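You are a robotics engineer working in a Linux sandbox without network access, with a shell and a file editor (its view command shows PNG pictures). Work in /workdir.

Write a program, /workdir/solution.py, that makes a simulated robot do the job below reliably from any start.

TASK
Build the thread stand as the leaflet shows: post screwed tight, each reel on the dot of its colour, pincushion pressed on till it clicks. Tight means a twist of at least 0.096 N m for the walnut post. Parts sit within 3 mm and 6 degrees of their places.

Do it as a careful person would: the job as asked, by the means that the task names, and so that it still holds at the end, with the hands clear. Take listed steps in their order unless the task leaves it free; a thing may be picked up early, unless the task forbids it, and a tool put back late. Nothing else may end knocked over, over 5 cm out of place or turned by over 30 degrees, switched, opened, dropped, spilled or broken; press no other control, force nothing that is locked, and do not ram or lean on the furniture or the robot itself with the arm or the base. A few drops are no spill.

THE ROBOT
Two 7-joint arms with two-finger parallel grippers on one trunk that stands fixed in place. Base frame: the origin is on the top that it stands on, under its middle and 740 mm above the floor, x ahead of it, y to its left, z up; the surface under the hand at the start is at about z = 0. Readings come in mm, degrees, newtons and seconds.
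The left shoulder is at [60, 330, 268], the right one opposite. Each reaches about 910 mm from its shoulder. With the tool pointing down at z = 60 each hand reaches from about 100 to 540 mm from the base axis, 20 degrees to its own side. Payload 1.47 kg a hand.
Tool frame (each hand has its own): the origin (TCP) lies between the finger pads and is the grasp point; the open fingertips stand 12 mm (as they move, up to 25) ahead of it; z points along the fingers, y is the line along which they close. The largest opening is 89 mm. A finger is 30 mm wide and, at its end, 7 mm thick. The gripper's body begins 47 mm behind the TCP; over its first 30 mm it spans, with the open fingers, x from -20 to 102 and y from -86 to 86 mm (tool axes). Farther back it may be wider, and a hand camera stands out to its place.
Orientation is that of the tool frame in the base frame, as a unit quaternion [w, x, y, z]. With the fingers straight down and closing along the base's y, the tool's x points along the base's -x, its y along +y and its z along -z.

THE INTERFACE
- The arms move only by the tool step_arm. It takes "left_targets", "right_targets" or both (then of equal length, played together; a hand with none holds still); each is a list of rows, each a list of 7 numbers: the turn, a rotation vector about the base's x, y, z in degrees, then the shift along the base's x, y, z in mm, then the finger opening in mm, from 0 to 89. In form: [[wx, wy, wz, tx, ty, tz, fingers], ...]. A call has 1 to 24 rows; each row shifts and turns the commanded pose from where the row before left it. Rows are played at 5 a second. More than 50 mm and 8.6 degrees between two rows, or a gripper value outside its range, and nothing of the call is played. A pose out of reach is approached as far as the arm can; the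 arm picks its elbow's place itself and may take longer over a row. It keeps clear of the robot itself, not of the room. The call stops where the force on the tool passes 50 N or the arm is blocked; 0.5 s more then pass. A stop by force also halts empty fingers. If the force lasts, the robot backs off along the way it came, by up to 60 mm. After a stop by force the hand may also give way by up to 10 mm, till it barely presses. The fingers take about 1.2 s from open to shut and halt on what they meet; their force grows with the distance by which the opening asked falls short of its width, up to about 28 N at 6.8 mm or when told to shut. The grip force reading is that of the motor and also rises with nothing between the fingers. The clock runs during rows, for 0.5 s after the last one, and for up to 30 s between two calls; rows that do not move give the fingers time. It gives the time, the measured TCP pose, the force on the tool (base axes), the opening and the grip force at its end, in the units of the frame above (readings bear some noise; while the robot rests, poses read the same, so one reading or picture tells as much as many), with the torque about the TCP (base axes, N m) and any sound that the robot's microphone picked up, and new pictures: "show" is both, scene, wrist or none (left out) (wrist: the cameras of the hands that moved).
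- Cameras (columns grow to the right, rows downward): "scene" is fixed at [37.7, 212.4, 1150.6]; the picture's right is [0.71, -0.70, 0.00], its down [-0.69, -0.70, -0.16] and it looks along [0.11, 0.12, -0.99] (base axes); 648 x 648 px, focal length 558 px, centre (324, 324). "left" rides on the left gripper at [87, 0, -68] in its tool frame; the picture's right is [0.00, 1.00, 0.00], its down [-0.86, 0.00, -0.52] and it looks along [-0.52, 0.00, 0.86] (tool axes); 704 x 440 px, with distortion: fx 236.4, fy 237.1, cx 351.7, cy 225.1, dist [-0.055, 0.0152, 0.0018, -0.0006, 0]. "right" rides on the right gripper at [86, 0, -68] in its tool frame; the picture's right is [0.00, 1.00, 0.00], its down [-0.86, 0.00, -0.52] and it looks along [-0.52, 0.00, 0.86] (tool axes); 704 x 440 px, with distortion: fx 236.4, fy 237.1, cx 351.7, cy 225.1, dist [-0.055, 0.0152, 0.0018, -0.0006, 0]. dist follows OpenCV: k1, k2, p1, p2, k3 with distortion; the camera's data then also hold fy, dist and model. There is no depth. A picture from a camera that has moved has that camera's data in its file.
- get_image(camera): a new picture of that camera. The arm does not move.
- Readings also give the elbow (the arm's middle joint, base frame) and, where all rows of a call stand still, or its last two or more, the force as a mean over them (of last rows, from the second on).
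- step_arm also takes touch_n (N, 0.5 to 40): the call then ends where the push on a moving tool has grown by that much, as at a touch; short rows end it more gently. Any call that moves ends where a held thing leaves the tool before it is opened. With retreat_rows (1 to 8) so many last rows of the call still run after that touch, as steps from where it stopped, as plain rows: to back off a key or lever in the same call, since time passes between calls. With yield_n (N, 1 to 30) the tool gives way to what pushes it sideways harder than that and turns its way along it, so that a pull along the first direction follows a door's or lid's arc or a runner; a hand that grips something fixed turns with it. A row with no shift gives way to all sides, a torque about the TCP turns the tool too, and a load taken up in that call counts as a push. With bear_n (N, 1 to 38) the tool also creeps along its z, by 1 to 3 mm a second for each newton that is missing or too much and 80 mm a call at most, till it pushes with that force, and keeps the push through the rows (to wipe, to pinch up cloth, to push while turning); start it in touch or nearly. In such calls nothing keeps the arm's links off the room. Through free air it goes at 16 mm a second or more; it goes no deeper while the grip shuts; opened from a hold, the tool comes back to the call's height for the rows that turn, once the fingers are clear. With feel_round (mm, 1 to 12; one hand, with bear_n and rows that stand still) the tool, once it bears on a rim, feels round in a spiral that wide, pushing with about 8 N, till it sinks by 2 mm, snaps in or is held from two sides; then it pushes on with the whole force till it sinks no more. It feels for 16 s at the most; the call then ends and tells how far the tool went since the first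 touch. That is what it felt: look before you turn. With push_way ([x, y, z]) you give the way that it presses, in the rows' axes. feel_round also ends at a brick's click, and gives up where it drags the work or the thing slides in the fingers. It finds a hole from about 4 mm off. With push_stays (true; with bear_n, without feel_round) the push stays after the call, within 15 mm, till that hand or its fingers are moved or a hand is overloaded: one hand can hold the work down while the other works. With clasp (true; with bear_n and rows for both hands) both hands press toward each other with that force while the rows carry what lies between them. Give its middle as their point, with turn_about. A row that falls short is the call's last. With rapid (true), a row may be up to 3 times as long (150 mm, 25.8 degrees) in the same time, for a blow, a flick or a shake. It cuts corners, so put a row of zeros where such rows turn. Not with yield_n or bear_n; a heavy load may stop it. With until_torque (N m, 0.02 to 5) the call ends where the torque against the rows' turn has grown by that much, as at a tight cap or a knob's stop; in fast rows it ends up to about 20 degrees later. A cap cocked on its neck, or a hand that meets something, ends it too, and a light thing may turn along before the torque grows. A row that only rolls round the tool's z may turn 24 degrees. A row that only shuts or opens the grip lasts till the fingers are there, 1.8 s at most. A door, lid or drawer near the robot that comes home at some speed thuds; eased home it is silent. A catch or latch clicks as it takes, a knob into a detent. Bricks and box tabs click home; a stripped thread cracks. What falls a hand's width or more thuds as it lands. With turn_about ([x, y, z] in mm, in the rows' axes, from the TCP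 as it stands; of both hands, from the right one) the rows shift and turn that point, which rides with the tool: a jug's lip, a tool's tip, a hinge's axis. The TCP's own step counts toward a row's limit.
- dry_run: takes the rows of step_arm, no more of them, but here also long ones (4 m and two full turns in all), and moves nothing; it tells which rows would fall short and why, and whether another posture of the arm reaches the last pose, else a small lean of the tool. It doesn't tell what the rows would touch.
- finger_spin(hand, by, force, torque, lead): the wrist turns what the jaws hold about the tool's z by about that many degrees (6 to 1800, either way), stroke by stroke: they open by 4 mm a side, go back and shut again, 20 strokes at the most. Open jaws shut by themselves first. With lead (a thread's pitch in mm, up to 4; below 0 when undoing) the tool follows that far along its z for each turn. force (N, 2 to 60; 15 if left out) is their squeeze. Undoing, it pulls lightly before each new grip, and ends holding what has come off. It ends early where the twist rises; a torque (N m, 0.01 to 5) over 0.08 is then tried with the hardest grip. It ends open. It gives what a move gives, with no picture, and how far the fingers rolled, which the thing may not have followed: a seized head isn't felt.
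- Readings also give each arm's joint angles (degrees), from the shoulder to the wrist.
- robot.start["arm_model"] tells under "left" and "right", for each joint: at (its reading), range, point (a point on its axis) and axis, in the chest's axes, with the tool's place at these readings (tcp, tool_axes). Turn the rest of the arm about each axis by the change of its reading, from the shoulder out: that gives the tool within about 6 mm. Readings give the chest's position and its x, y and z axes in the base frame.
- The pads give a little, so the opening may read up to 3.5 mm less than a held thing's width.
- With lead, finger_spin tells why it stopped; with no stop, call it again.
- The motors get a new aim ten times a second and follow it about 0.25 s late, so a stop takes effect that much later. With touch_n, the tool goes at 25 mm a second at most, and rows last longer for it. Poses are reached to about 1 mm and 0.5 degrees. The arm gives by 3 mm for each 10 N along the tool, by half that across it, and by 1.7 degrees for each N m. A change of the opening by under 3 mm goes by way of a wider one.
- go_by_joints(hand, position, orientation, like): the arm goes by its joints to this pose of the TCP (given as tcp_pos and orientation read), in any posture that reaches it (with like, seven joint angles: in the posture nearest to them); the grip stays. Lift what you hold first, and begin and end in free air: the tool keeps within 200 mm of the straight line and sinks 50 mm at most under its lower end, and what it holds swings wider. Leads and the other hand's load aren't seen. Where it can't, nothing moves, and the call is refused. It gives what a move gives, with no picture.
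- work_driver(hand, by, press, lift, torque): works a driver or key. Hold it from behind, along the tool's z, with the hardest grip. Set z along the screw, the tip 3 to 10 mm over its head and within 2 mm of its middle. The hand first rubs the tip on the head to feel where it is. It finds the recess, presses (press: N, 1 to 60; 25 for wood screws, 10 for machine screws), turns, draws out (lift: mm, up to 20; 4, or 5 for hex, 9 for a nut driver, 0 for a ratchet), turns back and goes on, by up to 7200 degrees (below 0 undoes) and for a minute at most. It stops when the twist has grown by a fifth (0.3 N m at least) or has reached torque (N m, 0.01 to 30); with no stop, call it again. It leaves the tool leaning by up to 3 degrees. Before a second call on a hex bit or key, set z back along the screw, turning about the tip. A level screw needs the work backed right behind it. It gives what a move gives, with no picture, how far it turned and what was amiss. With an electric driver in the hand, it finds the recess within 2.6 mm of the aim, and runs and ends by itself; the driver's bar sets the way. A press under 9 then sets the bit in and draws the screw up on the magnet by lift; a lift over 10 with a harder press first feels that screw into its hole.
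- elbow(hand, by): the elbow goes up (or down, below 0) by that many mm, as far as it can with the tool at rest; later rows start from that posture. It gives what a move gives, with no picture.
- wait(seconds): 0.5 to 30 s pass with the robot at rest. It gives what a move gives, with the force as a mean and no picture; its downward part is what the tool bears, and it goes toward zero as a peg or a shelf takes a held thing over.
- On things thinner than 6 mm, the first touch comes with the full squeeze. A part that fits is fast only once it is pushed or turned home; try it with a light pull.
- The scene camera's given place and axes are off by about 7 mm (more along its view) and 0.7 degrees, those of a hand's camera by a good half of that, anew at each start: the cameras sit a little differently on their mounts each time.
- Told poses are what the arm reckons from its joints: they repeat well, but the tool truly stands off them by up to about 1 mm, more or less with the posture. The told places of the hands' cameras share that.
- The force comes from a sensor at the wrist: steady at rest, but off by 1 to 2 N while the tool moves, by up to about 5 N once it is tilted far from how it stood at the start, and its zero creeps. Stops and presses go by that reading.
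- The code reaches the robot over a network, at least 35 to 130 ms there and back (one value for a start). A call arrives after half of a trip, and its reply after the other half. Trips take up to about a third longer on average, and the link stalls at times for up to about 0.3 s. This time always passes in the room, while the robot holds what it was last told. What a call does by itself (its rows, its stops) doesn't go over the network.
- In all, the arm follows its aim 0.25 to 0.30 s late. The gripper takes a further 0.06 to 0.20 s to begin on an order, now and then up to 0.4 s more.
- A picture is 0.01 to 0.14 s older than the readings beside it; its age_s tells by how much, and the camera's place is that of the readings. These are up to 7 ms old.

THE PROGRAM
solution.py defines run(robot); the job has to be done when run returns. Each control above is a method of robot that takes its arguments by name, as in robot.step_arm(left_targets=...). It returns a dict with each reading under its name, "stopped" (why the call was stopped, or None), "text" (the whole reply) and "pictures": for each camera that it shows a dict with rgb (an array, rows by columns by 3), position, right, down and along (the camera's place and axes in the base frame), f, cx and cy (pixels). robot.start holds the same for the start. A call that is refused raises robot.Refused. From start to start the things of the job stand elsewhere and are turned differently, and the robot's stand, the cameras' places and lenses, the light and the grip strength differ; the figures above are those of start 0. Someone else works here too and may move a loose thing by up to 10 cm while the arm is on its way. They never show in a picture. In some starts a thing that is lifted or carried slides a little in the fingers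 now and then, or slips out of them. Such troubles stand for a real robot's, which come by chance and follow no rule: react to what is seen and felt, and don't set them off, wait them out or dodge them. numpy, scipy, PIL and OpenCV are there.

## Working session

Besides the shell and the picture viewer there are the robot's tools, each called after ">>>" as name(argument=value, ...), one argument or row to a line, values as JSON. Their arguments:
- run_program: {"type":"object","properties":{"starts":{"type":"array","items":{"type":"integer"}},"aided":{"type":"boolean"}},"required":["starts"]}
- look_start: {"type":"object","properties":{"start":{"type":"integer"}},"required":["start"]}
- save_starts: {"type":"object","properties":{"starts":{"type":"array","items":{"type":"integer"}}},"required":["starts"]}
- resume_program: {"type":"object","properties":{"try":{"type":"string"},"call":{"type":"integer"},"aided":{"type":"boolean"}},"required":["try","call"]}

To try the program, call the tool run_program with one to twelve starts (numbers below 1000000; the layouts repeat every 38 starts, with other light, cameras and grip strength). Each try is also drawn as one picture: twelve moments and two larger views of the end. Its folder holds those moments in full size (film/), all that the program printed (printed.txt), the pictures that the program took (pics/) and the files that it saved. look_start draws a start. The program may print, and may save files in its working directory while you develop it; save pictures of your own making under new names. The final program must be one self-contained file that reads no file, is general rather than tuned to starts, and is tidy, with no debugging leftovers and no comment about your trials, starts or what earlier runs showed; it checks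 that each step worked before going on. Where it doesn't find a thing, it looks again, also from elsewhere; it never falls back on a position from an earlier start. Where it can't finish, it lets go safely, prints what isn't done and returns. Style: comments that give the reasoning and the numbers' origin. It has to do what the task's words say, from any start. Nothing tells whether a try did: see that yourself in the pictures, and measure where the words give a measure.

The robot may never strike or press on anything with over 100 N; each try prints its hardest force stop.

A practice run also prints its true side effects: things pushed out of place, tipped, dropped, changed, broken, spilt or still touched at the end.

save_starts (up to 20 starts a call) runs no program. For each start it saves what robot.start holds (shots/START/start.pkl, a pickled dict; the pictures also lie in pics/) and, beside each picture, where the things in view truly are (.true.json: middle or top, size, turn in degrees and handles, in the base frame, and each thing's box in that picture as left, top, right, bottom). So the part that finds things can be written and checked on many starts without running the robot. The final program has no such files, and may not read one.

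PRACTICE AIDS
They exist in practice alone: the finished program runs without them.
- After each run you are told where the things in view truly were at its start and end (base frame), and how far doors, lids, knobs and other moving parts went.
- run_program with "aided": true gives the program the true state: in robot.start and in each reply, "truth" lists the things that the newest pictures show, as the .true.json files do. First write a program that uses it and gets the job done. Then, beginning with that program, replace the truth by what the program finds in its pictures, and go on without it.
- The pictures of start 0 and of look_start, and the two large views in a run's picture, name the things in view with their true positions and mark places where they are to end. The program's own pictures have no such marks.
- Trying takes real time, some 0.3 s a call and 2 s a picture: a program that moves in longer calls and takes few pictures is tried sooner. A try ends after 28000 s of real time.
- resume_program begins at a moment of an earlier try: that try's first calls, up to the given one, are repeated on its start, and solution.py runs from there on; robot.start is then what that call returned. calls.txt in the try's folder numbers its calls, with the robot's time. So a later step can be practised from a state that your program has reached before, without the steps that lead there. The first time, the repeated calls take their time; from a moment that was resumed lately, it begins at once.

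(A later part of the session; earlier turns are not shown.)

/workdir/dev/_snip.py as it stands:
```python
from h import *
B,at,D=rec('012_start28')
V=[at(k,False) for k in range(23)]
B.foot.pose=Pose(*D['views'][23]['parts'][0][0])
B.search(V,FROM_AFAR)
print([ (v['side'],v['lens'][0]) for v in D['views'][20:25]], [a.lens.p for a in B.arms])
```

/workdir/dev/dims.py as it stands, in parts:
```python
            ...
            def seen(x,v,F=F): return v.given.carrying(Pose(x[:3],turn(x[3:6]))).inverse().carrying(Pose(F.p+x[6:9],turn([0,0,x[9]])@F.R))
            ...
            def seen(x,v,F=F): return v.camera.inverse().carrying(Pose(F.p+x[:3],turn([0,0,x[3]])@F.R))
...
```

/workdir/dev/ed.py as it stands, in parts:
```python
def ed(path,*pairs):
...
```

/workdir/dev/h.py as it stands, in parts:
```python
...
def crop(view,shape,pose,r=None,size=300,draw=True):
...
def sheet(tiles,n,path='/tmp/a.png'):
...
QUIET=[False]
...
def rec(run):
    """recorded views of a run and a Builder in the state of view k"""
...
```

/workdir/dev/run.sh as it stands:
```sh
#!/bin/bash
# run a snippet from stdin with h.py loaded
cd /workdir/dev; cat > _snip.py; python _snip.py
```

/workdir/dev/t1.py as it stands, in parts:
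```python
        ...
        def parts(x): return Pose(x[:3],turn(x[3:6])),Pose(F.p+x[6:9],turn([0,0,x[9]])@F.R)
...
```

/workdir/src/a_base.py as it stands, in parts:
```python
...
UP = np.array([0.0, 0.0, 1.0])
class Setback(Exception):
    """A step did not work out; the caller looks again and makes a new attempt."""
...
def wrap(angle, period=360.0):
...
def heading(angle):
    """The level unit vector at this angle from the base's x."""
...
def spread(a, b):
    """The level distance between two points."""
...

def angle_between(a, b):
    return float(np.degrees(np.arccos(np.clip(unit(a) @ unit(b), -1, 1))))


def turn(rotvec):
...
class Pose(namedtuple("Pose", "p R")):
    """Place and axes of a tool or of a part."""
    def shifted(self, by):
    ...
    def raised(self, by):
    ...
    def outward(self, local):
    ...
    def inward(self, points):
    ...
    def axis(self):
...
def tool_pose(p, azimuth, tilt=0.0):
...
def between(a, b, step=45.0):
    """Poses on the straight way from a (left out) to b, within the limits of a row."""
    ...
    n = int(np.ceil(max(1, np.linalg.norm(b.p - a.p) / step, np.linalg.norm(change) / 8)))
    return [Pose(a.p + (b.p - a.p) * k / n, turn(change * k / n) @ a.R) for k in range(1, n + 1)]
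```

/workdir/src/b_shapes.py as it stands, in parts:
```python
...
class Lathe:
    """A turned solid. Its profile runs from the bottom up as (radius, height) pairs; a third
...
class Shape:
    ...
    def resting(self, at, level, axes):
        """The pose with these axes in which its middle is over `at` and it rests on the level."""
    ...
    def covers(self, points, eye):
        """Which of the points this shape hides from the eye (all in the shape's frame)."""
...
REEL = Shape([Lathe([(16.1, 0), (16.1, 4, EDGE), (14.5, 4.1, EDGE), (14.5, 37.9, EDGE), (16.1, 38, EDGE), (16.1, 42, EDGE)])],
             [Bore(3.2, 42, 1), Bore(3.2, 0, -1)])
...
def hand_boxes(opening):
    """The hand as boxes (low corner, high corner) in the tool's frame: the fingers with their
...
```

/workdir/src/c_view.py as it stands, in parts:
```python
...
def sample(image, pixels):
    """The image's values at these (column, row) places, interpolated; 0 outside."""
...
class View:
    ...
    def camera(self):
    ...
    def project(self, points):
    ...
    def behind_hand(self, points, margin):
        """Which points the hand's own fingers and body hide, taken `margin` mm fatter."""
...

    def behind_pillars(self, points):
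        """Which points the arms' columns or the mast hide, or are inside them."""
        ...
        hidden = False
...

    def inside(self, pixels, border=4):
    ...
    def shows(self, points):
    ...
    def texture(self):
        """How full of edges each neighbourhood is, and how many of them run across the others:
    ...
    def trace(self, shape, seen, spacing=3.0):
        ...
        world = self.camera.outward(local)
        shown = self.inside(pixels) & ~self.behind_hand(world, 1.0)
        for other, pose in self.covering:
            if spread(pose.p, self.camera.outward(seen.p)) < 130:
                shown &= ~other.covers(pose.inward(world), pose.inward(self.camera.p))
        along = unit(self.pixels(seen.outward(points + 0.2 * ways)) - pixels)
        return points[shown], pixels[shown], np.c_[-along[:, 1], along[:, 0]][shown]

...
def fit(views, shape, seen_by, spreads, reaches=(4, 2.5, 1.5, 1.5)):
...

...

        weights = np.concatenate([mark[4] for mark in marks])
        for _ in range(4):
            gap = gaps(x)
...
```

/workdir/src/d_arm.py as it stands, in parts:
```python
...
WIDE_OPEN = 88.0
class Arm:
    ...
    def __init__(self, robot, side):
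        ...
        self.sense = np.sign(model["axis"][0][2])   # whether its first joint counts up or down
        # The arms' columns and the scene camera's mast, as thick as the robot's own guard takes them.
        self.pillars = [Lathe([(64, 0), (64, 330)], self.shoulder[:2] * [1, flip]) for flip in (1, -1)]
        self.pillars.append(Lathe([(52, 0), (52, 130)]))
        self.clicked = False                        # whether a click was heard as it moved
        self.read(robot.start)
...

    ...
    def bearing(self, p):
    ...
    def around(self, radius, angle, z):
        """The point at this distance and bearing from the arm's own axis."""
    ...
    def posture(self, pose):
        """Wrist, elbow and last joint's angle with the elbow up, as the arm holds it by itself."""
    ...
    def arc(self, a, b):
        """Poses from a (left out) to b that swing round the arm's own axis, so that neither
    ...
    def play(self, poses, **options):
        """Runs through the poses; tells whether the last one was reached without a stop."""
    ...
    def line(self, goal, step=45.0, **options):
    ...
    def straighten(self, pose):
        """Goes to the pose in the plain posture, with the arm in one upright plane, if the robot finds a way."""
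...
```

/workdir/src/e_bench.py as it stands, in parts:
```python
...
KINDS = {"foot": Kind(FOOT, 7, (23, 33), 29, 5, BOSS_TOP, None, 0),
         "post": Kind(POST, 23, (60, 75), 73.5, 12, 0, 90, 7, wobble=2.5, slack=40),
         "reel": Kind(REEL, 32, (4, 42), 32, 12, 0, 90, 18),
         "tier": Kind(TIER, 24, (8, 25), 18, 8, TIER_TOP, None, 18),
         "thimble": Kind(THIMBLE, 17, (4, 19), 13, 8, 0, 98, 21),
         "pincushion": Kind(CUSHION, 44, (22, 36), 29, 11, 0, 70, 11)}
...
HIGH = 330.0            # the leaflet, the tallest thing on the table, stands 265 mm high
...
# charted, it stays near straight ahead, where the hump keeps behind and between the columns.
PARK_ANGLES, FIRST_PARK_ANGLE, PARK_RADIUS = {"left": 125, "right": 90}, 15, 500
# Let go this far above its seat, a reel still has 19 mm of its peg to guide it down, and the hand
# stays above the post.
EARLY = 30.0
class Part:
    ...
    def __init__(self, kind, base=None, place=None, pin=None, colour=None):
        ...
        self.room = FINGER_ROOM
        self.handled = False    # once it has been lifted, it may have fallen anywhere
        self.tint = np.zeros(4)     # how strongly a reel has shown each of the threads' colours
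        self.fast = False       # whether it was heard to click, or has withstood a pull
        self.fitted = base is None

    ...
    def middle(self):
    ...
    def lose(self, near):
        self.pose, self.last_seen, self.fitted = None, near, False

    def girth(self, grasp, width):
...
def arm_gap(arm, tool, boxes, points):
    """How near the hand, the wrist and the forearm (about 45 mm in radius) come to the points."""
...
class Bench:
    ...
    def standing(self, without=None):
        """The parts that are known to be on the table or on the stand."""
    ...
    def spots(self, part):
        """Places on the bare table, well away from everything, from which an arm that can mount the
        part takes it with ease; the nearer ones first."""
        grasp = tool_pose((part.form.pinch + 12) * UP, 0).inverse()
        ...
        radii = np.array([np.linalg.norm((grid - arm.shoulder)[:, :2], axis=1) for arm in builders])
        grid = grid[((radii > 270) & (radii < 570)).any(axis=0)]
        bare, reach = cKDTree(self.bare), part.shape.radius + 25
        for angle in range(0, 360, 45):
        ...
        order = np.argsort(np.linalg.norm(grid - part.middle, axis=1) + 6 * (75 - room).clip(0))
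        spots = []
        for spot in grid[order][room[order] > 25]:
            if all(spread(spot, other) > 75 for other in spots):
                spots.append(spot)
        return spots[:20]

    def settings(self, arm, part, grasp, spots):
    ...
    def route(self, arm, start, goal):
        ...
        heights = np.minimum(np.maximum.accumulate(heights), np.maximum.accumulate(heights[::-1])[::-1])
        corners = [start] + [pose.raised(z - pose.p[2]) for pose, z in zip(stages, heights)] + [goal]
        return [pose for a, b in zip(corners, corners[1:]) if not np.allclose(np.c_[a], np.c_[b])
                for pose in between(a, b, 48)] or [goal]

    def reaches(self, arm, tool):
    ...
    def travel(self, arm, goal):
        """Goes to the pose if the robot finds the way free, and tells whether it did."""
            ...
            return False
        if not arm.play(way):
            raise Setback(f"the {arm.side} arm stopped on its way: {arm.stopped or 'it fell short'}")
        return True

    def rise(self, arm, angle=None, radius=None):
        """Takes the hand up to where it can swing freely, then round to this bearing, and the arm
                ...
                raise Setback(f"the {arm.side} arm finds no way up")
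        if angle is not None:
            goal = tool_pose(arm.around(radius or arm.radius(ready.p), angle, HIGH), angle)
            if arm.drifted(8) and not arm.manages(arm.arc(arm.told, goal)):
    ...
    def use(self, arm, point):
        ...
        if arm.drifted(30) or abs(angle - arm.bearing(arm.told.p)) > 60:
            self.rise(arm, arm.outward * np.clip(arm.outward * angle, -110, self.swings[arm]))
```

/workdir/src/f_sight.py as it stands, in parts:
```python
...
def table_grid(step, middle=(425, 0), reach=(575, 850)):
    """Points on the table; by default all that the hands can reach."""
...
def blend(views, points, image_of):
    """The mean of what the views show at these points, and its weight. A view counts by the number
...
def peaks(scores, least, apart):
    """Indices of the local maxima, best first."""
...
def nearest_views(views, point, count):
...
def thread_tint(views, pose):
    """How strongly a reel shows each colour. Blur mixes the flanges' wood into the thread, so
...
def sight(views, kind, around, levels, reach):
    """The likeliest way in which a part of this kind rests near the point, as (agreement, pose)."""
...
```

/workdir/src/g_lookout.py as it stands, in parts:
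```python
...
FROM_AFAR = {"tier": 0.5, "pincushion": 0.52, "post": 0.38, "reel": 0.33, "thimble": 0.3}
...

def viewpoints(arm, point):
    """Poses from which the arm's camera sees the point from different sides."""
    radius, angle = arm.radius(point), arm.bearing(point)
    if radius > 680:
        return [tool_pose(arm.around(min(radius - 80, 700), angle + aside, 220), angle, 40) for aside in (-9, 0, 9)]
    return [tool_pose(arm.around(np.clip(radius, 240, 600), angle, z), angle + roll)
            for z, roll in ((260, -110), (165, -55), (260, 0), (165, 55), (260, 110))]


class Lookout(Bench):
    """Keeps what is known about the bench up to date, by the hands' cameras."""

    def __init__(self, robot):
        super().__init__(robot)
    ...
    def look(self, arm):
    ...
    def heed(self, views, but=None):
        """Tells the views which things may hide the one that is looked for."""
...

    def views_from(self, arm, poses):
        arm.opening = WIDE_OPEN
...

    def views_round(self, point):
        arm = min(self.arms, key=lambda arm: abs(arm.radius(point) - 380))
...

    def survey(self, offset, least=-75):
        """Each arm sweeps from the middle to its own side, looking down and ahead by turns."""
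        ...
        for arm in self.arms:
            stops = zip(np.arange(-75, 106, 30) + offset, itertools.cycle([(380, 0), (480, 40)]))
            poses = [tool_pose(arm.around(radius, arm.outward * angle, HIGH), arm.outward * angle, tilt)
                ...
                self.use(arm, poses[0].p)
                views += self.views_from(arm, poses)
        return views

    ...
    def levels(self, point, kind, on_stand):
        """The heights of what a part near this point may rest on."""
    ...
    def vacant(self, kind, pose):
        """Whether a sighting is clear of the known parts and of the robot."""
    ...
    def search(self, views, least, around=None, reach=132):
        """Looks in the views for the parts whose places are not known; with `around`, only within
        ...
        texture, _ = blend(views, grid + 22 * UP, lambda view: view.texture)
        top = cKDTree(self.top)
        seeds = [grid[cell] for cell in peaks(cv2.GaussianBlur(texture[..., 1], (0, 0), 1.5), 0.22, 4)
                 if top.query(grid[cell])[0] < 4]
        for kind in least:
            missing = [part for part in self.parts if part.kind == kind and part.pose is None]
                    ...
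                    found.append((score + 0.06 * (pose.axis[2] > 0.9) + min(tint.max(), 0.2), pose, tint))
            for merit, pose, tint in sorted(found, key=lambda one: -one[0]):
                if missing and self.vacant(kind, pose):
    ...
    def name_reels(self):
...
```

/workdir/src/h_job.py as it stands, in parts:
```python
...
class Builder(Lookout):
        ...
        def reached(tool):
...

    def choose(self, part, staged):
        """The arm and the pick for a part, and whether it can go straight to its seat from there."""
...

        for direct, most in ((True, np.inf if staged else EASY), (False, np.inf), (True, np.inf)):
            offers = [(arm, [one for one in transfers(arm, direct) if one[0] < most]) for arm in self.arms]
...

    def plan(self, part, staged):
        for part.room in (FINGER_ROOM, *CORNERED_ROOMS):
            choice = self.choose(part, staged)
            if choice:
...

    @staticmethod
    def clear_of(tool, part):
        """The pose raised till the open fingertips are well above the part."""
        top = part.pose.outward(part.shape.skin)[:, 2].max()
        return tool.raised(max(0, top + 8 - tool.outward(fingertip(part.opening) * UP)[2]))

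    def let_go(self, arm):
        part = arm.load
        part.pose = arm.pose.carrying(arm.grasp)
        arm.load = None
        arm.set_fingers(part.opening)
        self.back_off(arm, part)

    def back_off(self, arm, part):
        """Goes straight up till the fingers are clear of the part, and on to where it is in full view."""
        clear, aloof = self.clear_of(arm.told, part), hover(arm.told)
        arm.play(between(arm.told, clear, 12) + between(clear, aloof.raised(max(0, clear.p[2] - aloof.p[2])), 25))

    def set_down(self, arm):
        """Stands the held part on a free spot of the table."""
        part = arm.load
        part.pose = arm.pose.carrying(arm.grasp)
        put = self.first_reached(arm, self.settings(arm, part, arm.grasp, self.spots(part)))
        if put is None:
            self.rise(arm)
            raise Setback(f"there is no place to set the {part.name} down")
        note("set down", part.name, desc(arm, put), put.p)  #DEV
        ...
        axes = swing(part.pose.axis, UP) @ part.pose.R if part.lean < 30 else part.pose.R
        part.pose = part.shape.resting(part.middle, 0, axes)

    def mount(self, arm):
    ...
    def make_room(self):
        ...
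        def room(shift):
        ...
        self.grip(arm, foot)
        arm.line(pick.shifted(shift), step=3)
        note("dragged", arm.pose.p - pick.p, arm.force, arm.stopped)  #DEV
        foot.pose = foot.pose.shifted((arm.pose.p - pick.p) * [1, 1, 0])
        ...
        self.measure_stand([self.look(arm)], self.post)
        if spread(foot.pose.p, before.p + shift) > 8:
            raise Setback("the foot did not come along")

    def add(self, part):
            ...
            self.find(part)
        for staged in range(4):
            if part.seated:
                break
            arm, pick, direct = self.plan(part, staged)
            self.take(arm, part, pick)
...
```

```bash
cd /workdir/dev; cat ed.py; cat > /tmp/e.py <<'E'
from ed import ed
ed('d_arm.py',
'''        # The arms' columns and the scene camera's mast, as thick as the robot's own guard takes them.
        self.pillars = [Lathe([(64, 0), (64, 330)], self.shoulder[:2] * [1, flip]) for flip in (1, -1)]
        self.pillars.append(Lathe([(52, 0), (52, 130)]))
''','''        # The arms' columns, the foot of the mast between them, and the mast, which leans back.
        self.pillars = [Lathe([(64, 0), (64, 330)], self.shoulder[:2] * [1, flip]) for flip in (1, -1)]
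        self.pillars += [Lathe([(52, 0), (52, 130)]), Lathe([(48, 70), (48, 330)], (-55, 0))]
        self.trail = []                             # the way that it has travelled since it was last high up
''')
ed('e_bench.py',
'''        self.handled = False    # once it has been lifted, it may have fallen anywhere
''','''        self.handled = False    # once it has been lifted, it may have fallen anywhere
        self.staged = False     # whether it has been put on a handy spot
''',
'''        self.pose, self.last_seen, self.fitted = None, near, False
''','''        self.pose, self.last_seen, self.fitted, self.staged = None, near, False, False
''',
'''        """Places on the bare table, well away from everything, from which an arm that can mount the
        part takes it with ease; the nearer ones first."""''','''        """Places on the bare table, ahead of the columns and well away from everything, from which an
        arm that can mount the part takes it with ease; the nearer ones first."""''',
'''        grid = grid[((radii > 270) & (radii < 570)).any(axis=0)]
''','''        grid = grid[((radii > 270) & (radii < 570)).any(axis=0) & (grid[:, 0] > 130)]
''',
'''        if not arm.play(way):
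            raise Setback(f"the {arm.side} arm stopped on its way''','''        arm.trail += way
        if not arm.play(way):
            raise Setback(f"the {arm.side} arm stopped on its way''',
('''    def rise(self, arm, angle=None, radius=None):''','''        if angle is not None:
'''),
'''    @staticmethod
    def ways_up(arm):
        """Ways to where the hand can swing freely: straight up and out, or first some way back as it came."""
        for back, lift in itertools.product(range(0, len(arm.trail) + 5, 5), (HIGH, 120, 60, 0)):
            corners = [pose.raised(np.clip(HIGH - pose.p[2], 0, lift)) for pose in [arm.told] + arm.trail[::-1][:back]]
            here = arm.bearing(corners[-1].p)
            roll = np.clip(wrap(corners[-1].azimuth - here), -140, 140)
            ready = tool_pose(arm.around(np.clip(arm.radius(corners[-1].p), 330, 480), here, HIGH), here + roll)
            if arm.outward * here > -INWARD - 15:
                yield through([arm.told] + corners) + arm.arc(corners[-1], ready)

    def rise(self, arm, angle=None, radius=None):
        """Takes the hand up to where it can swing freely, then round to this bearing, and the arm
        into its plain posture."""
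        way = next(filter(arm.manages, self.ways_up(arm)), None)
        if way:
            arm.play(way)
        else:
            arm.line(arm.told.raised(max(HIGH - arm.told.p[2], 0)))
            here = arm.outward * max(arm.outward * arm.bearing(arm.told.p), -INWARD)
            if not any(arm.straighten(tool_pose(arm.around(400, here, z), here)) for z in (HIGH, HIGH + 100)):
                raise Setback(f"the {arm.side} arm finds no way up")
        arm.trail = []
        if angle is not None:
            angle = arm.outward * max(arm.outward * angle, -INWARD)
''',
'''radius or arm.radius(ready.p)''','''radius or arm.radius(arm.told.p)''',
'''        corners = [start] + [pose.raised(z - pose.p[2]) for pose, z in zip(stages, heights)] + [goal]
        return [pose for a, b in zip(corners, corners[1:]) if not np.allclose(np.c_[a], np.c_[b])
                for pose in between(a, b, 48)] or [goal]
''','''        return through([start] + [pose.raised(z - pose.p[2]) for pose, z in zip(stages, heights)] + [goal]) or [goal]
''',
'''            self.rise(arm, arm.outward * np.clip(arm.outward * angle, -110, self.swings[arm]))''',
'''            self.rise(arm, arm.outward * min(arm.outward * angle, self.swings[arm]))''',
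'''PARK_ANGLES, FIRST_PARK_ANGLE, PARK_RADIUS = {"left": 125, "right": 90}, 15, 500
''','''PARK_ANGLES, FIRST_PARK_ANGLE, PARK_RADIUS = {"left": 125, "right": 90}, 15, 500
INWARD = 75     # how far a raised arm can swing to the other side; the mast stands at 100 degrees
''')
ed('a_base.py',
'''    return [Pose(a.p + (b.p - a.p) * k / n, turn(change * k / n) @ a.R) for k in range(1, n + 1)]
''','''    return [Pose(a.p + (b.p - a.p) * k / n, turn(change * k / n) @ a.R) for k in range(1, n + 1)]


def through(corners):
    """The same for a way that has corners."""
    return [pose for a, b in zip(corners, corners[1:]) if not np.allclose(np.c_[a], np.c_[b])
            for pose in between(a, b, 48)]
''')
ed('g_lookout.py',
('''def viewpoints(arm, point):''','''class Lookout(Bench):'''),
'''def viewpoints(arm, point):
    """For each of several sides, poses from which the arm's camera sees the point. The later ones
    stay farther back, in case the other arm is in the way."""
    radius, angle = arm.radius(point), arm.bearing(point)
    if radius > 680:
        return [[tool_pose(arm.around(min(radius - 80, 700) - back, angle + aside, 220), angle, 40) for back in (0, 100)]
                for aside in (-9, 0, 9)]
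    return [[tool_pose(arm.around(np.clip(radius - back, 240, 600), angle, z), angle + roll, round(back * heading(roll)[0] / 5))
             for back in (0, 60, 120, 180)]
            for z, roll in ((260, -110), (165, -55), (260, 0), (165, 55), (260, 110))]


class Lookout(Bench):''',
('''    def views_from(self, arm, poses):''','''    def views_round(self, point):'''),
'''    def views_from(self, arm, stations):
        """A view for each station, from the first of its poses that can be reached."""
        arm.opening = WIDE_OPEN
        things, boxes = np.vstack([self.things(), self.clutter]), hand_boxes(WIDE_OPEN)
        return [self.look(arm) for poses in stations
                if any(arm_gap(arm, pose, boxes, things) > 20 and self.travel(arm, pose) for pose in poses)]

    def views_round(self, point):''',
'''    def survey(self, offset, least=-75):''','''    def survey(self, offset, least=-INWARD):''',
'''np.arange(-75, 106, 30)''','''np.arange(-INWARD, 106, 30)''',
'''self.views_from(arm, poses)
''','''self.views_from(arm, [[pose] for pose in poses])
''',
'''        top = cKDTree(self.top)
        seeds = [grid[cell] for cell in peaks(cv2.GaussianBlur(texture[..., 1], (0, 0), 1.5), 0.22, 4)
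                 if top.query(grid[cell])[0] < 4]
''','''        busy = cv2.GaussianBlur(texture[..., 1], (0, 0), 1.5) * (cKDTree(self.top).query(grid)[0] < 4)
        # Parts that stand close together make a ridge rather than two peaks.
        seeds = scattered([grid[cell] for cell in peaks(busy, 0.22, 4) + peaks(busy, 0.38, 0)], 20)
''')
ed('e_bench.py',
'''        spots = []
        for spot in grid[order][room[order] > 25]:
            if all(spread(spot, other) > 75 for other in spots):
                spots.append(spot)
        return spots[:20]
''','''        return scattered(grid[order][room[order] > 25], 75)[:20]
''')
ed('a_base.py',
'''def angle_between(a, b):''','''def scattered(points, apart):
    """The points, less those that are too near an earlier one."""
    kept = []
    for point in points:
        if all(spread(point, other) > apart for other in kept):
            kept.append(point)
    return kept


def angle_between(a, b):''')
ed('h_job.py',
'''    def choose(self, part, staged):''','''    def choose(self, part):''',
'''np.inf if staged else EASY''','''np.inf if part.staged else EASY''',
'''    def plan(self, part, staged):''','''    def plan(self, part):''',
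'''self.choose(part, staged)''','''self.choose(part)''',
'''        for staged in range(4):''','''        for _ in range(4):''',
'''self.plan(part, staged)''','''self.plan(part)''',
'''        part.pose = part.shape.resting(part.middle, 0, axes)
''','''        part.pose, part.staged = part.shape.resting(part.middle, 0, axes), True
''',
'''        arm.line(pick.shifted(shift), step=3)
''','''        # Under the drag the arm lags by some millimetres, which a second pull makes up.
        any(arm.line(pick.shifted(shift), step=3) for _ in range(2))
''',
'''        if spread(foot.pose.p, before.p + shift) > 8:
''','''        if spread(foot.pose.p, before.p + shift) > 10:
''')
E
python /tmp/e.py; cd ..; grep -n "staged\|def plan\|\.plan(\|viewpoints\|views_from" dev/*.py | head; sed -n '/def ways_up/,/def widen/p' src/e_bench.py
```

```text
def ed(path,*pairs):
    p='/workdir/src/'+path; s=open(p).read()
    for old,new in zip(pairs[::2],pairs[1::2]):
        if isinstance(old,tuple):
            i=s.index(old[0]); j=s.index(old[1],i) if old[1] else len(s); s=s[:i]+new+s[j:]
        else:
            assert s.count(old)==1,(s.count(old),old); s=s.replace(old,new)
    open(p,'w').write(s)Traceback (most recent call last):
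  File "/tmp/e.py", line 1, in <module>
    from ed import ed
ModuleNotFoundError: No module named 'ed'
```

```bash
cd /workdir/dev; cp -r ../src /tmp/src_012; PYTHONPATH=. python /tmp/e.py; cd ..; grep -n "staged\|def plan\|\.plan(\|viewpoints\|views_from" dev/*.py | head; sed -n '/def ways_up/,/def widen/p' src/e_bench.py; sed -n '/def views_from/,/def survey/p;/^def viewpoints/,/def look/p' src/g_lookout.py
```

```text
    def ways_up(arm):
        """Ways to where the hand can swing freely: straight up and out, or first some way back as it came."""
        for back, lift in itertools.product(range(0, len(arm.trail) + 5, 5), (HIGH, 120, 60, 0)):
            corners = [pose.raised(np.clip(HIGH - pose.p[2], 0, lift)) for pose in [arm.told] + arm.trail[::-1][:back]]
            here = arm.bearing(corners[-1].p)
            roll = np.clip(wrap(corners[-1].azimuth - here), -140, 140)
            ready = tool_pose(arm.around(np.clip(arm.radius(corners[-1].p), 330, 480), here, HIGH), here + roll)
            if arm.outward * here > -INWARD - 15:
                yield through([arm.told] + corners) + arm.arc(corners[-1], ready)

    def rise(self, arm, angle=None, radius=None):
        """Takes the hand up to where it can swing freely, then round to this bearing, and the arm
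        into its plain posture."""
        way = next(filter(arm.manages, self.ways_up(arm)), None)
        if way:
            arm.play(way)
        else:
            arm.line(arm.told.raised(max(HIGH - arm.told.p[2], 0)))
            here = arm.outward * max(arm.outward * arm.bearing(arm.told.p), -INWARD)
            if not any(arm.straighten(tool_pose(arm.around(400, here, z), here)) for z in (HIGH, HIGH + 100)):
                raise Setback(f"the {arm.side} arm finds no way up")
        arm.trail = []
        if angle is not None:
            angle = arm.outward * max(arm.outward * angle, -INWARD)
        if angle is not None:
            goal = tool_pose(arm.around(radius or arm.radius(arm.told.p), angle, HIGH), angle)
            if arm.drifted(8) and not arm.manages(arm.arc(arm.told, goal)):
                arm.straighten(arm.told)
            arm.play(arm.arc(arm.told, goal))
        if arm.drifted(8):
            arm.straighten(arm.told)

    def widen_swings(self):
def viewpoints(arm, point):
    """For each of several sides, poses from which the arm's camera sees the point. The later ones
    stay farther back, in case the other arm is in the way."""
    radius, angle = arm.radius(point), arm.bearing(point)
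    if radius > 680:
        return [[tool_pose(arm.around(min(radius - 80, 700) - back, angle + aside, 220), angle, 40) for back in (0, 100)]
                for aside in (-9, 0, 9)]
    return [[tool_pose(arm.around(np.clip(radius - back, 240, 600), angle, z), angle + roll, round(back * heading(roll)[0] / 5))
             for back in (0, 60, 120, 180)]
            for z, roll in ((260, -110), (165, -55), (260, 0), (165, 55), (260, 110))]


class Lookout(Bench):class Lookout(Bench):
    """Keeps what is known about the bench up to date, by the hands' cameras."""

    def __init__(self, robot):
        super().__init__(robot)
        self.foot_found = None  # where the foot first stood
        self.mistakes = []      # (kind, point) of the sightings that a close look did not bear out

    def look(self, arm):
    def views_from(self, arm, stations):
        """A view for each station, from the first of its poses that can be reached."""
        arm.opening = WIDE_OPEN
        things, boxes = np.vstack([self.things(), self.clutter]), hand_boxes(WIDE_OPEN)
        return [self.look(arm) for poses in stations
                if any(arm_gap(arm, pose, boxes, things) > 20 and self.travel(arm, pose) for pose in poses)]

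    def views_round(self, point):    def views_round(self, point):
        arm = min(self.arms, key=lambda arm: abs(arm.radius(point) - 380))
        self.use(arm, point)
        views = self.views_from(arm, viewpoints(arm, point))
        if not views:
            raise Setback(f"the {arm.side} arm finds no place to look from")
        return views

    def survey(self, offset, least=-INWARD):
```

```bash
cd /workdir/dev; cat > /tmp/e.py <<'E'
from ed import ed
ed('e_bench.py','''            angle = arm.outward * max(arm.outward * angle, -INWARD)
        if angle is not None:
''','''            angle = arm.outward * max(arm.outward * angle, -INWARD)
''')
ed('g_lookout.py','class Lookout(Bench):class Lookout(Bench):','class Lookout(Bench):','    def views_round(self, point):    def views_round(self, point):','    def views_round(self, point):')
E
PYTHONPATH=. python /tmp/e.py; cd ..; ./build.sh; cat dev/fake.py | head -80; cat > /tmp/s.py <<'E'
from h import *
import time
for run in ('012_start28','012_start5','012_start35','012_start2','012_start6','012_start22'):
    B,at,D=rec(run); n=next(k for k,v in enumerate(D['views']) if v['parts'][0][0])
    V=[at(k,False) for k in range(n)]
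    B.foot.pose=Pose(*D['views'][n]['parts'][0][0]); QUIET[0]=True; t=time.time()
    B.search(V,FROM_AFAR); B.name_reels()
    T={}
    for v in D['views'][:n]:
        for q in v['truth'] or []: T[(q['name'],round(q['centre'][0]/8),round(q['centre'][1]/8))]=q
    C=np.array([q['centre'] for q in T.values()])
    print(run,round(time.time()-t),[(p.name[:5],p.pose and round(np.linalg.norm(C-p.middle,axis=1).min())) for p in B.parts[1:]])
E
dev/run.sh < /tmp/s.py
```

```text
1960 solution.py
from plan import *
import h
class Fake:
    class Refused(Exception): pass
    def __init__(s,st):
        s.start=st; s.r=dict(st); s.B=None; s.t=0
    def pose(s,side):
        w,x,y,z=s.r[side+'_orientation']; return Pose(np.array(s.r[side+'_tcp_pos'],float),Rotation.from_quat([x,y,z,w]).as_matrix())
    def put(s,side,P):
        x,y,z,w=Rotation.from_matrix(P.R).as_quat(); s.r=dict(s.r); s.r[side+'_orientation']=[w,x,y,z]; s.r[side+'_tcp_pos']=list(P.p)
        a=[a for a in s.B.arms if a.side==side][0]; j=list(s.r[side+'_joint angles']); j[0]=a.sense*a.bearing(a.posture(P)[0]); j[4]=0; j[5]=80; s.r[side+'_joint angles']=j; s.r['stopped']=None; s.r['text']='heard click'
    def step_arm(s,**k):
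        side='left' if 'left_targets' in k else 'right'; P=s.pose(side); rows=k[side+'_targets']; assert 1<=len(rows)<=24
        for r in rows:
            assert np.linalg.norm(r[:3])<=8.6 and np.linalg.norm(r[3:6])<=50,r
            P=Pose(P.p+r[3:6],turn(r[:3])@P.R)
        s.put(side,P); s.r[side+'_gripper_width']=r[6] or s.cur.form.width; s.t+=len(rows)*.2+.6; return s.r
    def dry_run(s,**k): return {'text':'ok'}
    def go_by_joints(s,**k): return s.r
    def finger_spin(s,**k): s.r=dict(s.r,stopped='torque asked'); return s.r
h.sounds=h.tail=lambda a:''
class T(Builder):
    def look(s,arm): return None
    def examine(s,v,p): s.robot.cur=p
    def mind_neighbours(s,*a): pass
    def measure_grasp(s,*a): return True
    def measure_stand(s,*a): pass
    def get_bearings(s,*a): s.foot_found=s.foot.pose.p; s.robot.cur=s.foot
    def check_seat(s,v,p): p.pose=p.seat; p.fast=True
for s in map(int,sys.argv[1:]):
    B=bench(s,T); B.robot=Fake(B.robot.start); B.robot.B=B; B.widen_swings()
    for a in B.arms: a.robot=B.robot
    log=[]; h.note=lambda *a: log.append(' '.join(map(h._f,a))) if a[0] in('plan','SETBACK','set down','mount','drag') else None
    B.build(); print(s,round(B.robot.t),[p.name for p in B.parts if not p.fitted]); print('\n'.join(log))
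012_start28 104 [('post', 1), ('green', 2), ('blue ', 2), ('red r', 2), ('yello', 2), ('tier', 1), ('thimb', 3), ('thimb', 2), ('pincu', 1)]
012_start5 103 [('post', 1), ('green', 1), ('blue ', 2), ('red r', None), ('yello', 1), ('tier', 1), ('thimb', 2), ('thimb', 2), ('pincu', 1)]
012_start35 99 [('post', 2), ('green', 4), ('blue ', 0), ('red r', 1), ('yello', 2), ('tier', 3), ('thimb', 2), ('thimb', 1), ('pincu', 3)]
012_start2 74 [('post', 12), ('green', 1), ('blue ', 0), ('red r', 1), ('yello', 2), ('tier', 2), ('thimb', 1), ('thimb', 39), ('pincu', 3)]
012_start6 87 [('post', 3), ('green', 1), ('blue ', 2), ('red r', 2), ('yello', 2), ('tier', 2), ('thimb', 1), ('thimb', 2), ('pincu', 2)]
012_start22 55 [('post', 1), ('green', 5), ('blue ', 2), ('red r', 2), ('yello', 2), ('tier', 1), ('thimb', 1), ('thimb', 1), ('pincu', 1)]
```

```bash
cd /workdir; cat > /tmp/s.py <<'E'
from h import *
B,at,D=rec('012_start5')
V=[at(k,False) for k in range(18)]
grid=table_grid(4,(240,-118),60)
tex,w=blend(V,grid+22*UP,lambda v:v.texture)
t=cv2.GaussianBlur(tex[...,1],(0,0),1.5); print([(grid[c][:2],t[c]) for c in peaks(t,.15,4)], cKDTree(B.top).query([240,-118,0])[0])
tiles=[]
for seed in ([240,-118,0],):
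    seed=np.array(seed,float); near=nearest_views(V,seed+20*UP,3)
    print([ (V.index(v),int(np.linalg.norm(v.camera.p-seed))) for v in nearest_views(V,seed+20*UP,6)])
    sc,pose=sight(near,'reel',seed,[0],27); print(sc,pose and (REEL.middle(pose),angle_between(pose.axis,UP)))
    tiles+=[crop(v,REEL,pose,r=60) for v in near]
rgb,_=blend(V,table_grid(1,(240,-118),149.5)+10*UP,lambda v:v.rgb.astype(np.float32)); tiles.append(rgb.clip(0,255).astype(np.uint8)[::-1,::-1])
sheet(tiles,4)
B,at,D=rec('012_start2'); print([(q['name'],q['centre']) for v in D['views'][:22] for q in v['truth'] or [] if 'thim' in q['name'] or 'post' in q['name']][:12])
E
dev/run.sh < /tmp/s.py; grep -E 'found|examine (thimble|post)' runs/012_start2/log.txt | cut -c1-100
```

```text
[(array([ 292., -110.]), np.float64(0.4932024797925951)), (array([276., -58.]), np.float64(0.3624713751292699)), (array([ 192., -142.]), np.float64(0.26420459440116467))] 2.0
[(16, 241), (14, 287), (17, 339), (15, 351), (13, 377), (0, 406)]
0.7791569450933579 (array([ 239.91, -118.21,   21.37]), 0.00018137817796664047)
[('steel thimble', [4.0, -200.0, 11.0]), ('steel thimble', [63.0, -201.0, 11.0]), ('walnut post', [875.0, -99.0, 64.0]), ('steel thimble', [4.0, -200.0, 11.0]), ('steel thimble', [63.0, -201.0, 11.0]), ('walnut post', [875.0, -99.0, 64.0]), ('steel thimble', [4.0, -200.0, 11.0]), ('steel thimble', [63.0, -201.0, 11.0]), ('walnut post', [875.0, -99.0, 64.0]), ('steel thimble', [4.0, -200.0, 11.0]), ('steel thimble', [63.0, -201.0, 11.0]), ('walnut post', [875.0, -99.0, 64.0])]
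136s #108 v22 found tier 0.83 [672.0 -68.2 20.4] 0.00 [0.0 0.0 0.0 0.0]
136s #108 v22 found pincushion 0.80 [778.6 -15.0 30.2] 0.00 [0.0 0.0 0.0 0.0]
136s #108 v22 found post 0.57 [884.8 -100.8 56.9] 0.00 [0.0 0.0 0.0 0.0]
136s #108 v22 found green reel 1.00 [271.6 -26.5 21.1] 0.00 [-72.4 -14.3 72.4 14.3]
136s #108 v22 found blue reel 0.98 [494.7 -219.2 20.7] 0.00 [-5.5 32.1 5.5 -32.1]
136s #108 v22 found red reel 0.91 [217.5 11.8 21.5] 0.00 [42.2 0.9 -42.2 -0.9]
136s #108 v22 found yellow reel 0.62 [130.2 -23.4 16.0] 89.67 [5.6 -18.6 -5.6 18.6]
136s #108 v22 found thimble 0.56 [64.6 -199.7 12.3] 0.00 [0.0 0.0 0.0 0.0]
136s #108 v22 found thimble 0.47 [5.5 -199.1 11.5] 0.00 [0.0 0.0 0.0 0.0]
192s #123 v23 examine post 0.65 0.65 [874.0 -98.1 64.5] 0.00
194s #125 v24 examine post 0.85 0.89 [874.4 -98.2 64.1] 0.00
600s #323 v58 examine thimble 0.71 0.64 [64.9 -199.4 11.6] 0.00
602s #325 v59 examine thimble 0.74 0.70 [64.7 -199.9 10.8] 0.00
650s #432 v63 examine thimble 0.69 0.62 [4.3 -199.9 11.0] 0.00
652s #434 v64 examine thimble 0.77 0.76 [3.7 -200.4 8.8] 0.00
680s #456 v66 examine thimble 0.79 0.72 [-10.3 -188.5 10.3] 0.00
682s #458 v67 examine thimble 0.76 0.68 [-10.6 -188.6 10.6] 0.00
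```

View /tmp/a.png

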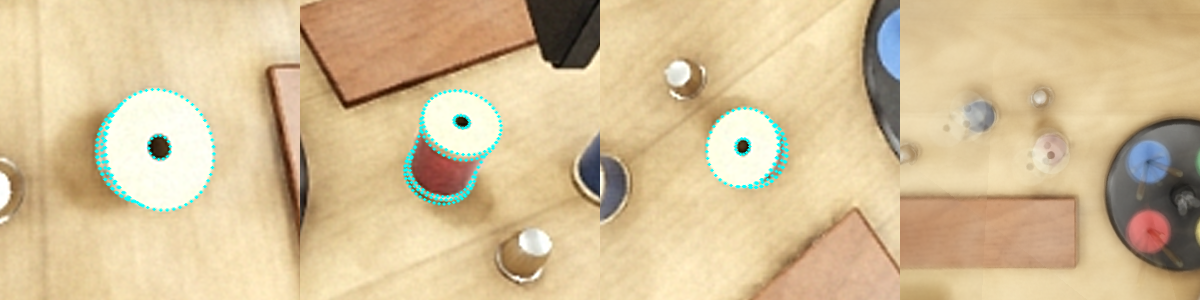

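```bash
cd /workdir; cat > /tmp/s.py <<'E'
from h import *
def corner(tones,s=4):
    tones=cv2.GaussianBlur(tones,(0,0),1)
    gx, gy = cv2.Scharr(tones, -1, 1, 0) / 32, cv2.Scharr(tones, -1, 0, 1) / 32
    squared = gx * gx + gy * gy
    xx, yy, xy = (cv2.GaussianBlur((a * b).sum(-1) / (squared.sum(-1) + 0.04 ** 2), (0, 0), s) for a, b in ((gx, gx), (gy, gy), (gx, gy)))
    return xx + yy - np.hypot(xx - yy, 2 * xy)
from collections import defaultdict
R=defaultdict(list); BG=[]
for run in ('012_start28','012_start5','012_start35','012_start2','012_start6','012_start22'):
    B,at,D=rec(run)
    for k in range(0,min(60,len(D['views'])),1):
        v=at(k,False); t=v.tones*np.float32([1,2.5,2]); c0=corner(t); c1=cv2.resize(corner(cv2.pyrDown(t)),t.shape[1::-1])
        for q in v.rec['truth'] or []:
            p=np.array(q['centre'],float); d=np.linalg.norm(v.camera.p-p)
            if 'foot' in q['name'] or 'leaf' in q['name'] or not any(n in q['name'] for n in('reel','thimble','post','cushion','tier')) or p[2]>70 or d>520: continue
            if v.rec['load'] or (v.rec['parts'][0][0] and spread(p,v.rec['parts'][0][0][0])<70): continue
            g=table_grid(4,p[:2],20).reshape(-1,3)+22*UP
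            if not v.shows(g).all(): continue
            px=v.project(g); R[q['name'].split()[-1],d<300].append((sample(c0,px).max(),sample(c1,px).max()))
        g=B.bare[::50]; g=g[v.shows(g)&(np.linalg.norm(g-v.camera.p,axis=1)<500)]
        if len(g): BG.append(np.c_[sample(c0,v.project(g)),sample(c1,v.project(g))])
for k,r in sorted(R.items()): r=np.array(r); print(k,len(r),np.percentile(r[:,0],[1,5,50]),np.percentile(r[:,1],[1,5,50]),np.percentile(r.max(1),[1,5,50]))
BG=np.vstack(BG); print(np.percentile(BG,[50,90,95],axis=0).T)
B,at,D=rec('012_start2'); V=[at(k,False) for k in range(23)]; B.foot.pose=Pose(*D['views'][23]['parts'][0][0]); B.search(V,{'thimble':.3})
E
dev/run.sh < /tmp/s.py
```

```text
('board', np.False_) 59 [0.14 0.16 0.27] [0.17 0.22 0.38] [0.17 0.22 0.38]
('board', np.True_) 13 [0.08 0.09 0.15] [0.15 0.15 0.21] [0.15 0.15 0.22]
('pincushion', np.False_) 42 [0.5  0.58 0.79] [0.63 0.75 0.85] [0.66 0.77 0.86]
('pincushion', np.True_) 11 [0.45 0.46 0.58] [0.51 0.51 0.75] [0.51 0.51 0.75]
('post', np.False_) 13 [0.67 0.69 0.79] [0.52 0.56 0.7 ] [0.68 0.69 0.81]
('post', np.True_) 11 [0.67 0.67 0.77] [0.68 0.68 0.83] [0.78 0.78 0.84]
('reel', np.False_) 240 [0.49 0.52 0.75] [0.6  0.65 0.79] [0.62 0.67 0.81]
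('reel', np.True_) 112 [0.53 0.54 0.64] [0.48 0.58 0.74] [0.57 0.62 0.75]
('thimble', np.False_) 108 [0.52 0.61 0.72] [0.39 0.45 0.61] [0.52 0.61 0.73]
('thimble', np.True_) 44 [0.47 0.49 0.67] [0.58 0.64 0.72] [0.65 0.66 0.72]
('tier', np.False_) 59 [0.46 0.5  0.65] [0.53 0.56 0.65] [0.55 0.6  0.67]
('tier', np.True_) 20 [0.49 0.53 0.65] [0.57 0.59 0.66] [0.59 0.62 0.7 ]
[[0.05 0.14 0.2 ]
 [0.08 0.26 0.37]]
found thimble 0.57 [64.2 -200.3 10.7] 0.00 [0.0 0.0 0.0 0.0]
found thimble 0.50 [5.4 -199.1 11.2] 0.00 [0.0 0.0 0.0 0.0]
```

```bash
cd /workdir; cat > /tmp/s.py <<'E'
from h import *
for run in ('012_start28','012_start5','012_start35','012_start2','012_start6','012_start22'):
    B,at,D=rec(run); n=next(k for k,v in enumerate(D['views']) if v['parts'][0][0])
    V=[at(k,False) for k in range(n)]
    T={}
    for v in D['views'][:n]:
        for q in v['truth'] or []:
            if any(n in q['name'] for n in('reel','thimble','post','cushion','round')) and 'board' not in q['name']: T[(q['name'],round(q['centre'][0]/8),round(q['centre'][1]/8))]=q
    grid=table_grid(4); top=cKDTree(B.top).query(grid)[0]<4
    L={z:blend(V,grid+z*UP,lambda v:v.texture)[0][...,1] for z in (12,22,42)}
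    for zs,s in (((22,),1.5),((12,42),1.5),((12,42),1),((22,42),1)):
        busy=np.max([cv2.GaussianBlur(L[z],(0,0),s) for z in zs],axis=0)*top
        vals=sorted(round(float(busy[np.linalg.norm((grid-q['centre'])[...,:2],axis=-1)<18].max()),2) for q in T.values())
        print(run,zs,s,vals[:4],[len(scattered([grid[c] for c in peaks(busy,a,4)+peaks(busy,b,0)],20)) for a,b in((.22,.38),(.22,.45),(.27,.45))])
B,at,D=rec('012_start2'); V=[at(k,False) for k in range(23)]; B.foot.pose=Pose(*D['views'][23]['parts'][0][0]); B.search(V,FROM_AFAR)
E
dev/run.sh < /tmp/s.py
```

```text
012_start28 (22,) 1.5 [0.37, 0.44, 0.46, 0.47] [82, 73, 54]
012_start28 (12, 42) 1.5 [0.38, 0.43, 0.44, 0.47] [106, 90, 67]
012_start28 (12, 42) 1 [0.42, 0.46, 0.46, 0.51] [138, 112, 83]
012_start28 (22, 42) 1 [0.4, 0.46, 0.5, 0.5] [123, 103, 71]
012_start5 (22,) 1.5 [0.34, 0.39, 0.47, 0.48] [70, 52, 40]
012_start5 (12, 42) 1.5 [0.36, 0.41, 0.48, 0.49] [99, 73, 57]
012_start5 (12, 42) 1 [0.38, 0.45, 0.51, 0.52] [119, 90, 71]
012_start5 (22, 42) 1 [0.38, 0.42, 0.51, 0.52] [107, 80, 57]
012_start35 (22,) 1.5 [0.37, 0.42, 0.45, 0.5] [75, 65, 41]
012_start35 (12, 42) 1.5 [0.37, 0.42, 0.42, 0.51] [97, 85, 61]
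012_start35 (12, 42) 1 [0.4, 0.44, 0.45, 0.53] [117, 102, 74]
012_start35 (22, 42) 1 [0.4, 0.45, 0.47, 0.53] [113, 97, 69]
012_start2 (22,) 1.5 [0.4, 0.43, 0.44, 0.47] [65, 51, 36]
012_start2 (12, 42) 1.5 [0.4, 0.41, 0.44, 0.47] [88, 69, 51]
012_start2 (12, 42) 1 [0.42, 0.44, 0.47, 0.5] [105, 87, 69]
012_start2 (22, 42) 1 [0.42, 0.47, 0.48, 0.49] [98, 74, 54]
012_start6 (22,) 1.5 [0.4, 0.43, 0.45, 0.45] [80, 72, 54]
012_start6 (12, 42) 1.5 [0.4, 0.4, 0.48, 0.49] [103, 91, 68]
012_start6 (12, 42) 1 [0.42, 0.46, 0.51, 0.52] [132, 121, 88]
012_start6 (22, 42) 1 [0.44, 0.48, 0.48, 0.5] [115, 101, 79]
012_start22 (22,) 1.5 [0.3, 0.38, 0.4, 0.42] [56, 50, 41]
012_start22 (12, 42) 1.5 [0.3, 0.38, 0.39, 0.41] [84, 70, 51]
012_start22 (12, 42) 1 [0.33, 0.4, 0.42, 0.44] [108, 90, 73]
012_start22 (22, 42) 1 [0.33, 0.4, 0.41, 0.46] [93, 77, 65]
found tier 0.83 [672.0 -68.2 20.4] 0.00 [0.0 0.0 0.0 0.0]
found pincushion 0.80 [778.6 -15.0 30.1] 0.00 [0.0 0.0 0.0 0.0]
found post 0.57 [884.8 -100.8 56.9] 0.00 [0.0 0.0 0.0 0.0]
found green reel 1.00 [271.6 -26.5 21.1] 0.00 [-72.7 -14.8 72.7 14.8]
found blue reel 0.98 [494.7 -219.2 20.7] 0.00 [-5.5 32.1 5.5 -32.1]
found red reel 0.92 [217.5 11.8 21.5] 0.00 [43.2 1.0 -43.2 -1.0]
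found yellow reel 0.63 [130.3 -23.2 16.7] 91.09 [9.3 -20.3 -9.3 20.3]
found thimble 0.57 [64.2 -200.3 10.7] 0.00 [0.0 0.0 0.0 0.0]
found thimble 0.56 [808.8 -11.3 9.1] 98.29 [0.0 0.0 0.0 0.0]
```

```bash
cd /workdir/dev; cat > /tmp/e.py <<'E'
from ed import ed
ed('g_lookout.py',
('''        # Parts that stand close together make a ridge''','''            for merit, pose, tint in sorted(found'''),
'''        # Parts that stand close together make a ridge rather than two peaks.
        seeds = scattered([grid[cell] for cell in peaks(busy, 0.22, 4) + peaks(busy, 0.3, 0)], 24)
        for kind in least:
            missing = [part for part in self.parts if part.kind == kind and part.pose is None]
            self.heed(views)
            # In a single view, pegs and reels can pass for a thimble.
            on_stand, found = len(views) > 1 and any(part.handled for part in missing), []
            for seed in seeds if missing else []:
                if not on_stand and any(spread(seed, part.middle) < part.shape.radius for part in self.standing()):
                    continue
                near, shape = nearest_views(views, seed + 20 * UP, 3), KINDS[kind].shape
                score, pose = sight(near, kind, seed, self.levels(seed, kind, on_stand), 45 if kind == "tier" else 27)
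                if pose is None:
                    continue
                # A scrap of outline fits by chance more easily than a whole one.
                score -= 0.4 * np.mean([view.behind_things(pose.outward(shape.skin)).mean() for view in near])
                score -= 0.12 * sum(other == kind and spread(shape.middle(pose), point) < 15 for other, point in self.mistakes)
                if score > least[kind]:
                    tint = thread_tint(near, pose) if kind == "reel" else np.zeros(4)
                    # Most parts stand, and only thread has a strong colour.
                    found.append((score + 0.06 * (pose.axis[2] > 0.9) + min(tint.max(), 0.2), pose, tint))
            self.dbg = sorted([(round(m, 2), KINDS[kind].shape.middle(p).round(), round(angle_between(p.axis, UP))) for m, p, _ in found if self.vacant(kind, p)], key=lambda q: -q[0])  #DEV
''')
ed('c_view.py',
'''        shown = self.inside(pixels) & ~self.behind_hand(world, 1.0)
        for other, pose in self.covering:
            if spread(pose.p, self.camera.outward(seen.p)) < 130:
                shown &= ~other.covers(pose.inward(world), pose.inward(self.camera.p))
''','''        shown = self.inside(pixels) & ~self.behind_hand(world, 1.0) & ~self.behind_things(world)
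''',
'''    def behind_pillars(self, points):''','''    def behind_things(self, points):
        """Which points of a part the known things near it hide."""
        hidden = np.zeros(len(points), bool)
        for shape, pose in self.covering:
            if len(points) and spread(pose.p, points.mean(axis=0)) < 130:
                hidden |= shape.covers(pose.inward(points), pose.inward(self.camera.p))
        return hidden

    def behind_pillars(self, points):''')
E
PYTHONPATH=. python /tmp/e.py; cd ..; ls runs; cat > dev/find.py <<'E'
from h import *
import time
QUIET[0]=True
def ok(q): return any(n in q['name'] for n in('reel','thimble','post','cushion','round')) and 'board' not in q['name']
for run in sys.argv[1:]:
    B,at,D=rec(run); n=next(k for k,v in enumerate(D['views']) if v['parts'][0][0])
    V=[at(k,False) for k in range(n)]
    B.foot.pose=Pose(*D['views'][n]['parts'][0][0]); t=time.time()
    B.search(V,FROM_AFAR); B.name_reels()
    C=np.array([q['centre'] for v in D['views'][:n] for q in v['truth'] or [] if ok(q)]).reshape(-1,3)
    if not len(C): continue
    print(run,round(time.time()-t),[p.pose and round(np.linalg.norm(C-p.middle,axis=1).min()) for p in B.parts[1:]],
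       'true',sorted({m for m,p,l in B.dbg if np.linalg.norm(C-p,axis=1).min()<12})[::-1][:3],'false',[(float(m),p,l) for m,p,l in B.dbg if np.linalg.norm(C-p,axis=1).min()>=12][:2],flush=True)
E
ls runs/*/rec.pkl
```

```text
003_start0
004_start0
005_start0
006_start0
007_start16
007_start28
007_start35
007_start5
008_start11
008_start12
008_start14
008_start15
008_start18
008_start2
008_start22
008_start25
008_start3
008_start32
008_start36
008_start4
009_start0
009_start14
009_start22
009_start6
010_start0
010_start14
010_start16
010_start22
010_start36
010_start6
011_start1
011_start11
011_start18
011_start2
011_start22
011_start25
011_start28
011_start33
011_start35
011_start4
011_start5
011_start6
012_start2
012_start22
012_start28
012_start35
012_start5
012_start6
runs/009_start0/rec.pkl
runs/009_start14/rec.pkl
runs/009_start22/rec.pkl
runs/009_start6/rec.pkl
runs/010_start0/rec.pkl
runs/010_start14/rec.pkl
runs/010_start16/rec.pkl
runs/010_start22/rec.pkl
runs/010_start36/rec.pkl
runs/010_start6/rec.pkl
runs/011_start1/rec.pkl
runs/011_start35/rec.pkl
runs/012_start2/rec.pkl
runs/012_start22/rec.pkl
runs/012_start28/rec.pkl
runs/012_start35/rec.pkl
runs/012_start5/rec.pkl
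runs/012_start6/rec.pkl
```

```bash
cd /workdir/dev; export OMP_NUM_THREADS=1 OPENBLAS_NUM_THREADS=1; (python find.py 012_start2 012_start28 010_start16 011_start1 > /tmp/f1.txt 2>&1 &); python find.py 012_start5 012_start35 012_start22 010_start36 > /tmp/f2.txt 2>&1; sleep 30; cat /tmp/f1.txt /tmp/f2.txt | sed 's/np.float64//g; s/array//g'
```

```text
012_start2 69 [13, 1, 0, 1, 2, 2, 1, 2, 3] true [(0.57), (0.56), (0.47)] false []
012_start28 82 [1, 2, 2, 2, 2, 1, 2, 2, 1] true [(0.66), (0.62), (0.59)] false [(0.34, ([-39., -84.,   8.]), 96), (0.33, ([ 502., -117.,    8.]), 97)]
010_start16 71 [3, 2, 1, 2, 1, 3, 2, 2, 3] true [(0.58), (0.37)] false [(0.33, ([ 483., -167.,   11.]), 179), (0.3, ([523., 850.,   8.]), 96)]
012_start5 72 [1, 1, 2, 1, 1, 1, 2, 2, 1] true [(0.69), (0.68), (0.67)] false [(0.33, ([ 529., -758.,    7.]), 98)]
012_start35 83 [1, 4, 0, 1, 2, 3, 2, 1, 2] true [(0.58), (0.56), (0.46)] false []
012_start22 50 [4, 4, 2, 2, 2, 1, 1, 1, 1] true [(0.66), (0.58)] false [(0.41, ([-50., 447.,   8.]), 97), (0.4, ([-43., 349.,   8.]), 99)]
010_start36 89 [2, 2, 2, 3, 2, 2, 2, 2, 3] true [(0.59), (0.57), (0.47)] false [(0.32, ([ 187., -156.,    8.]), 99), (0.31, ([930., -98.,   8.]), 98)]
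```

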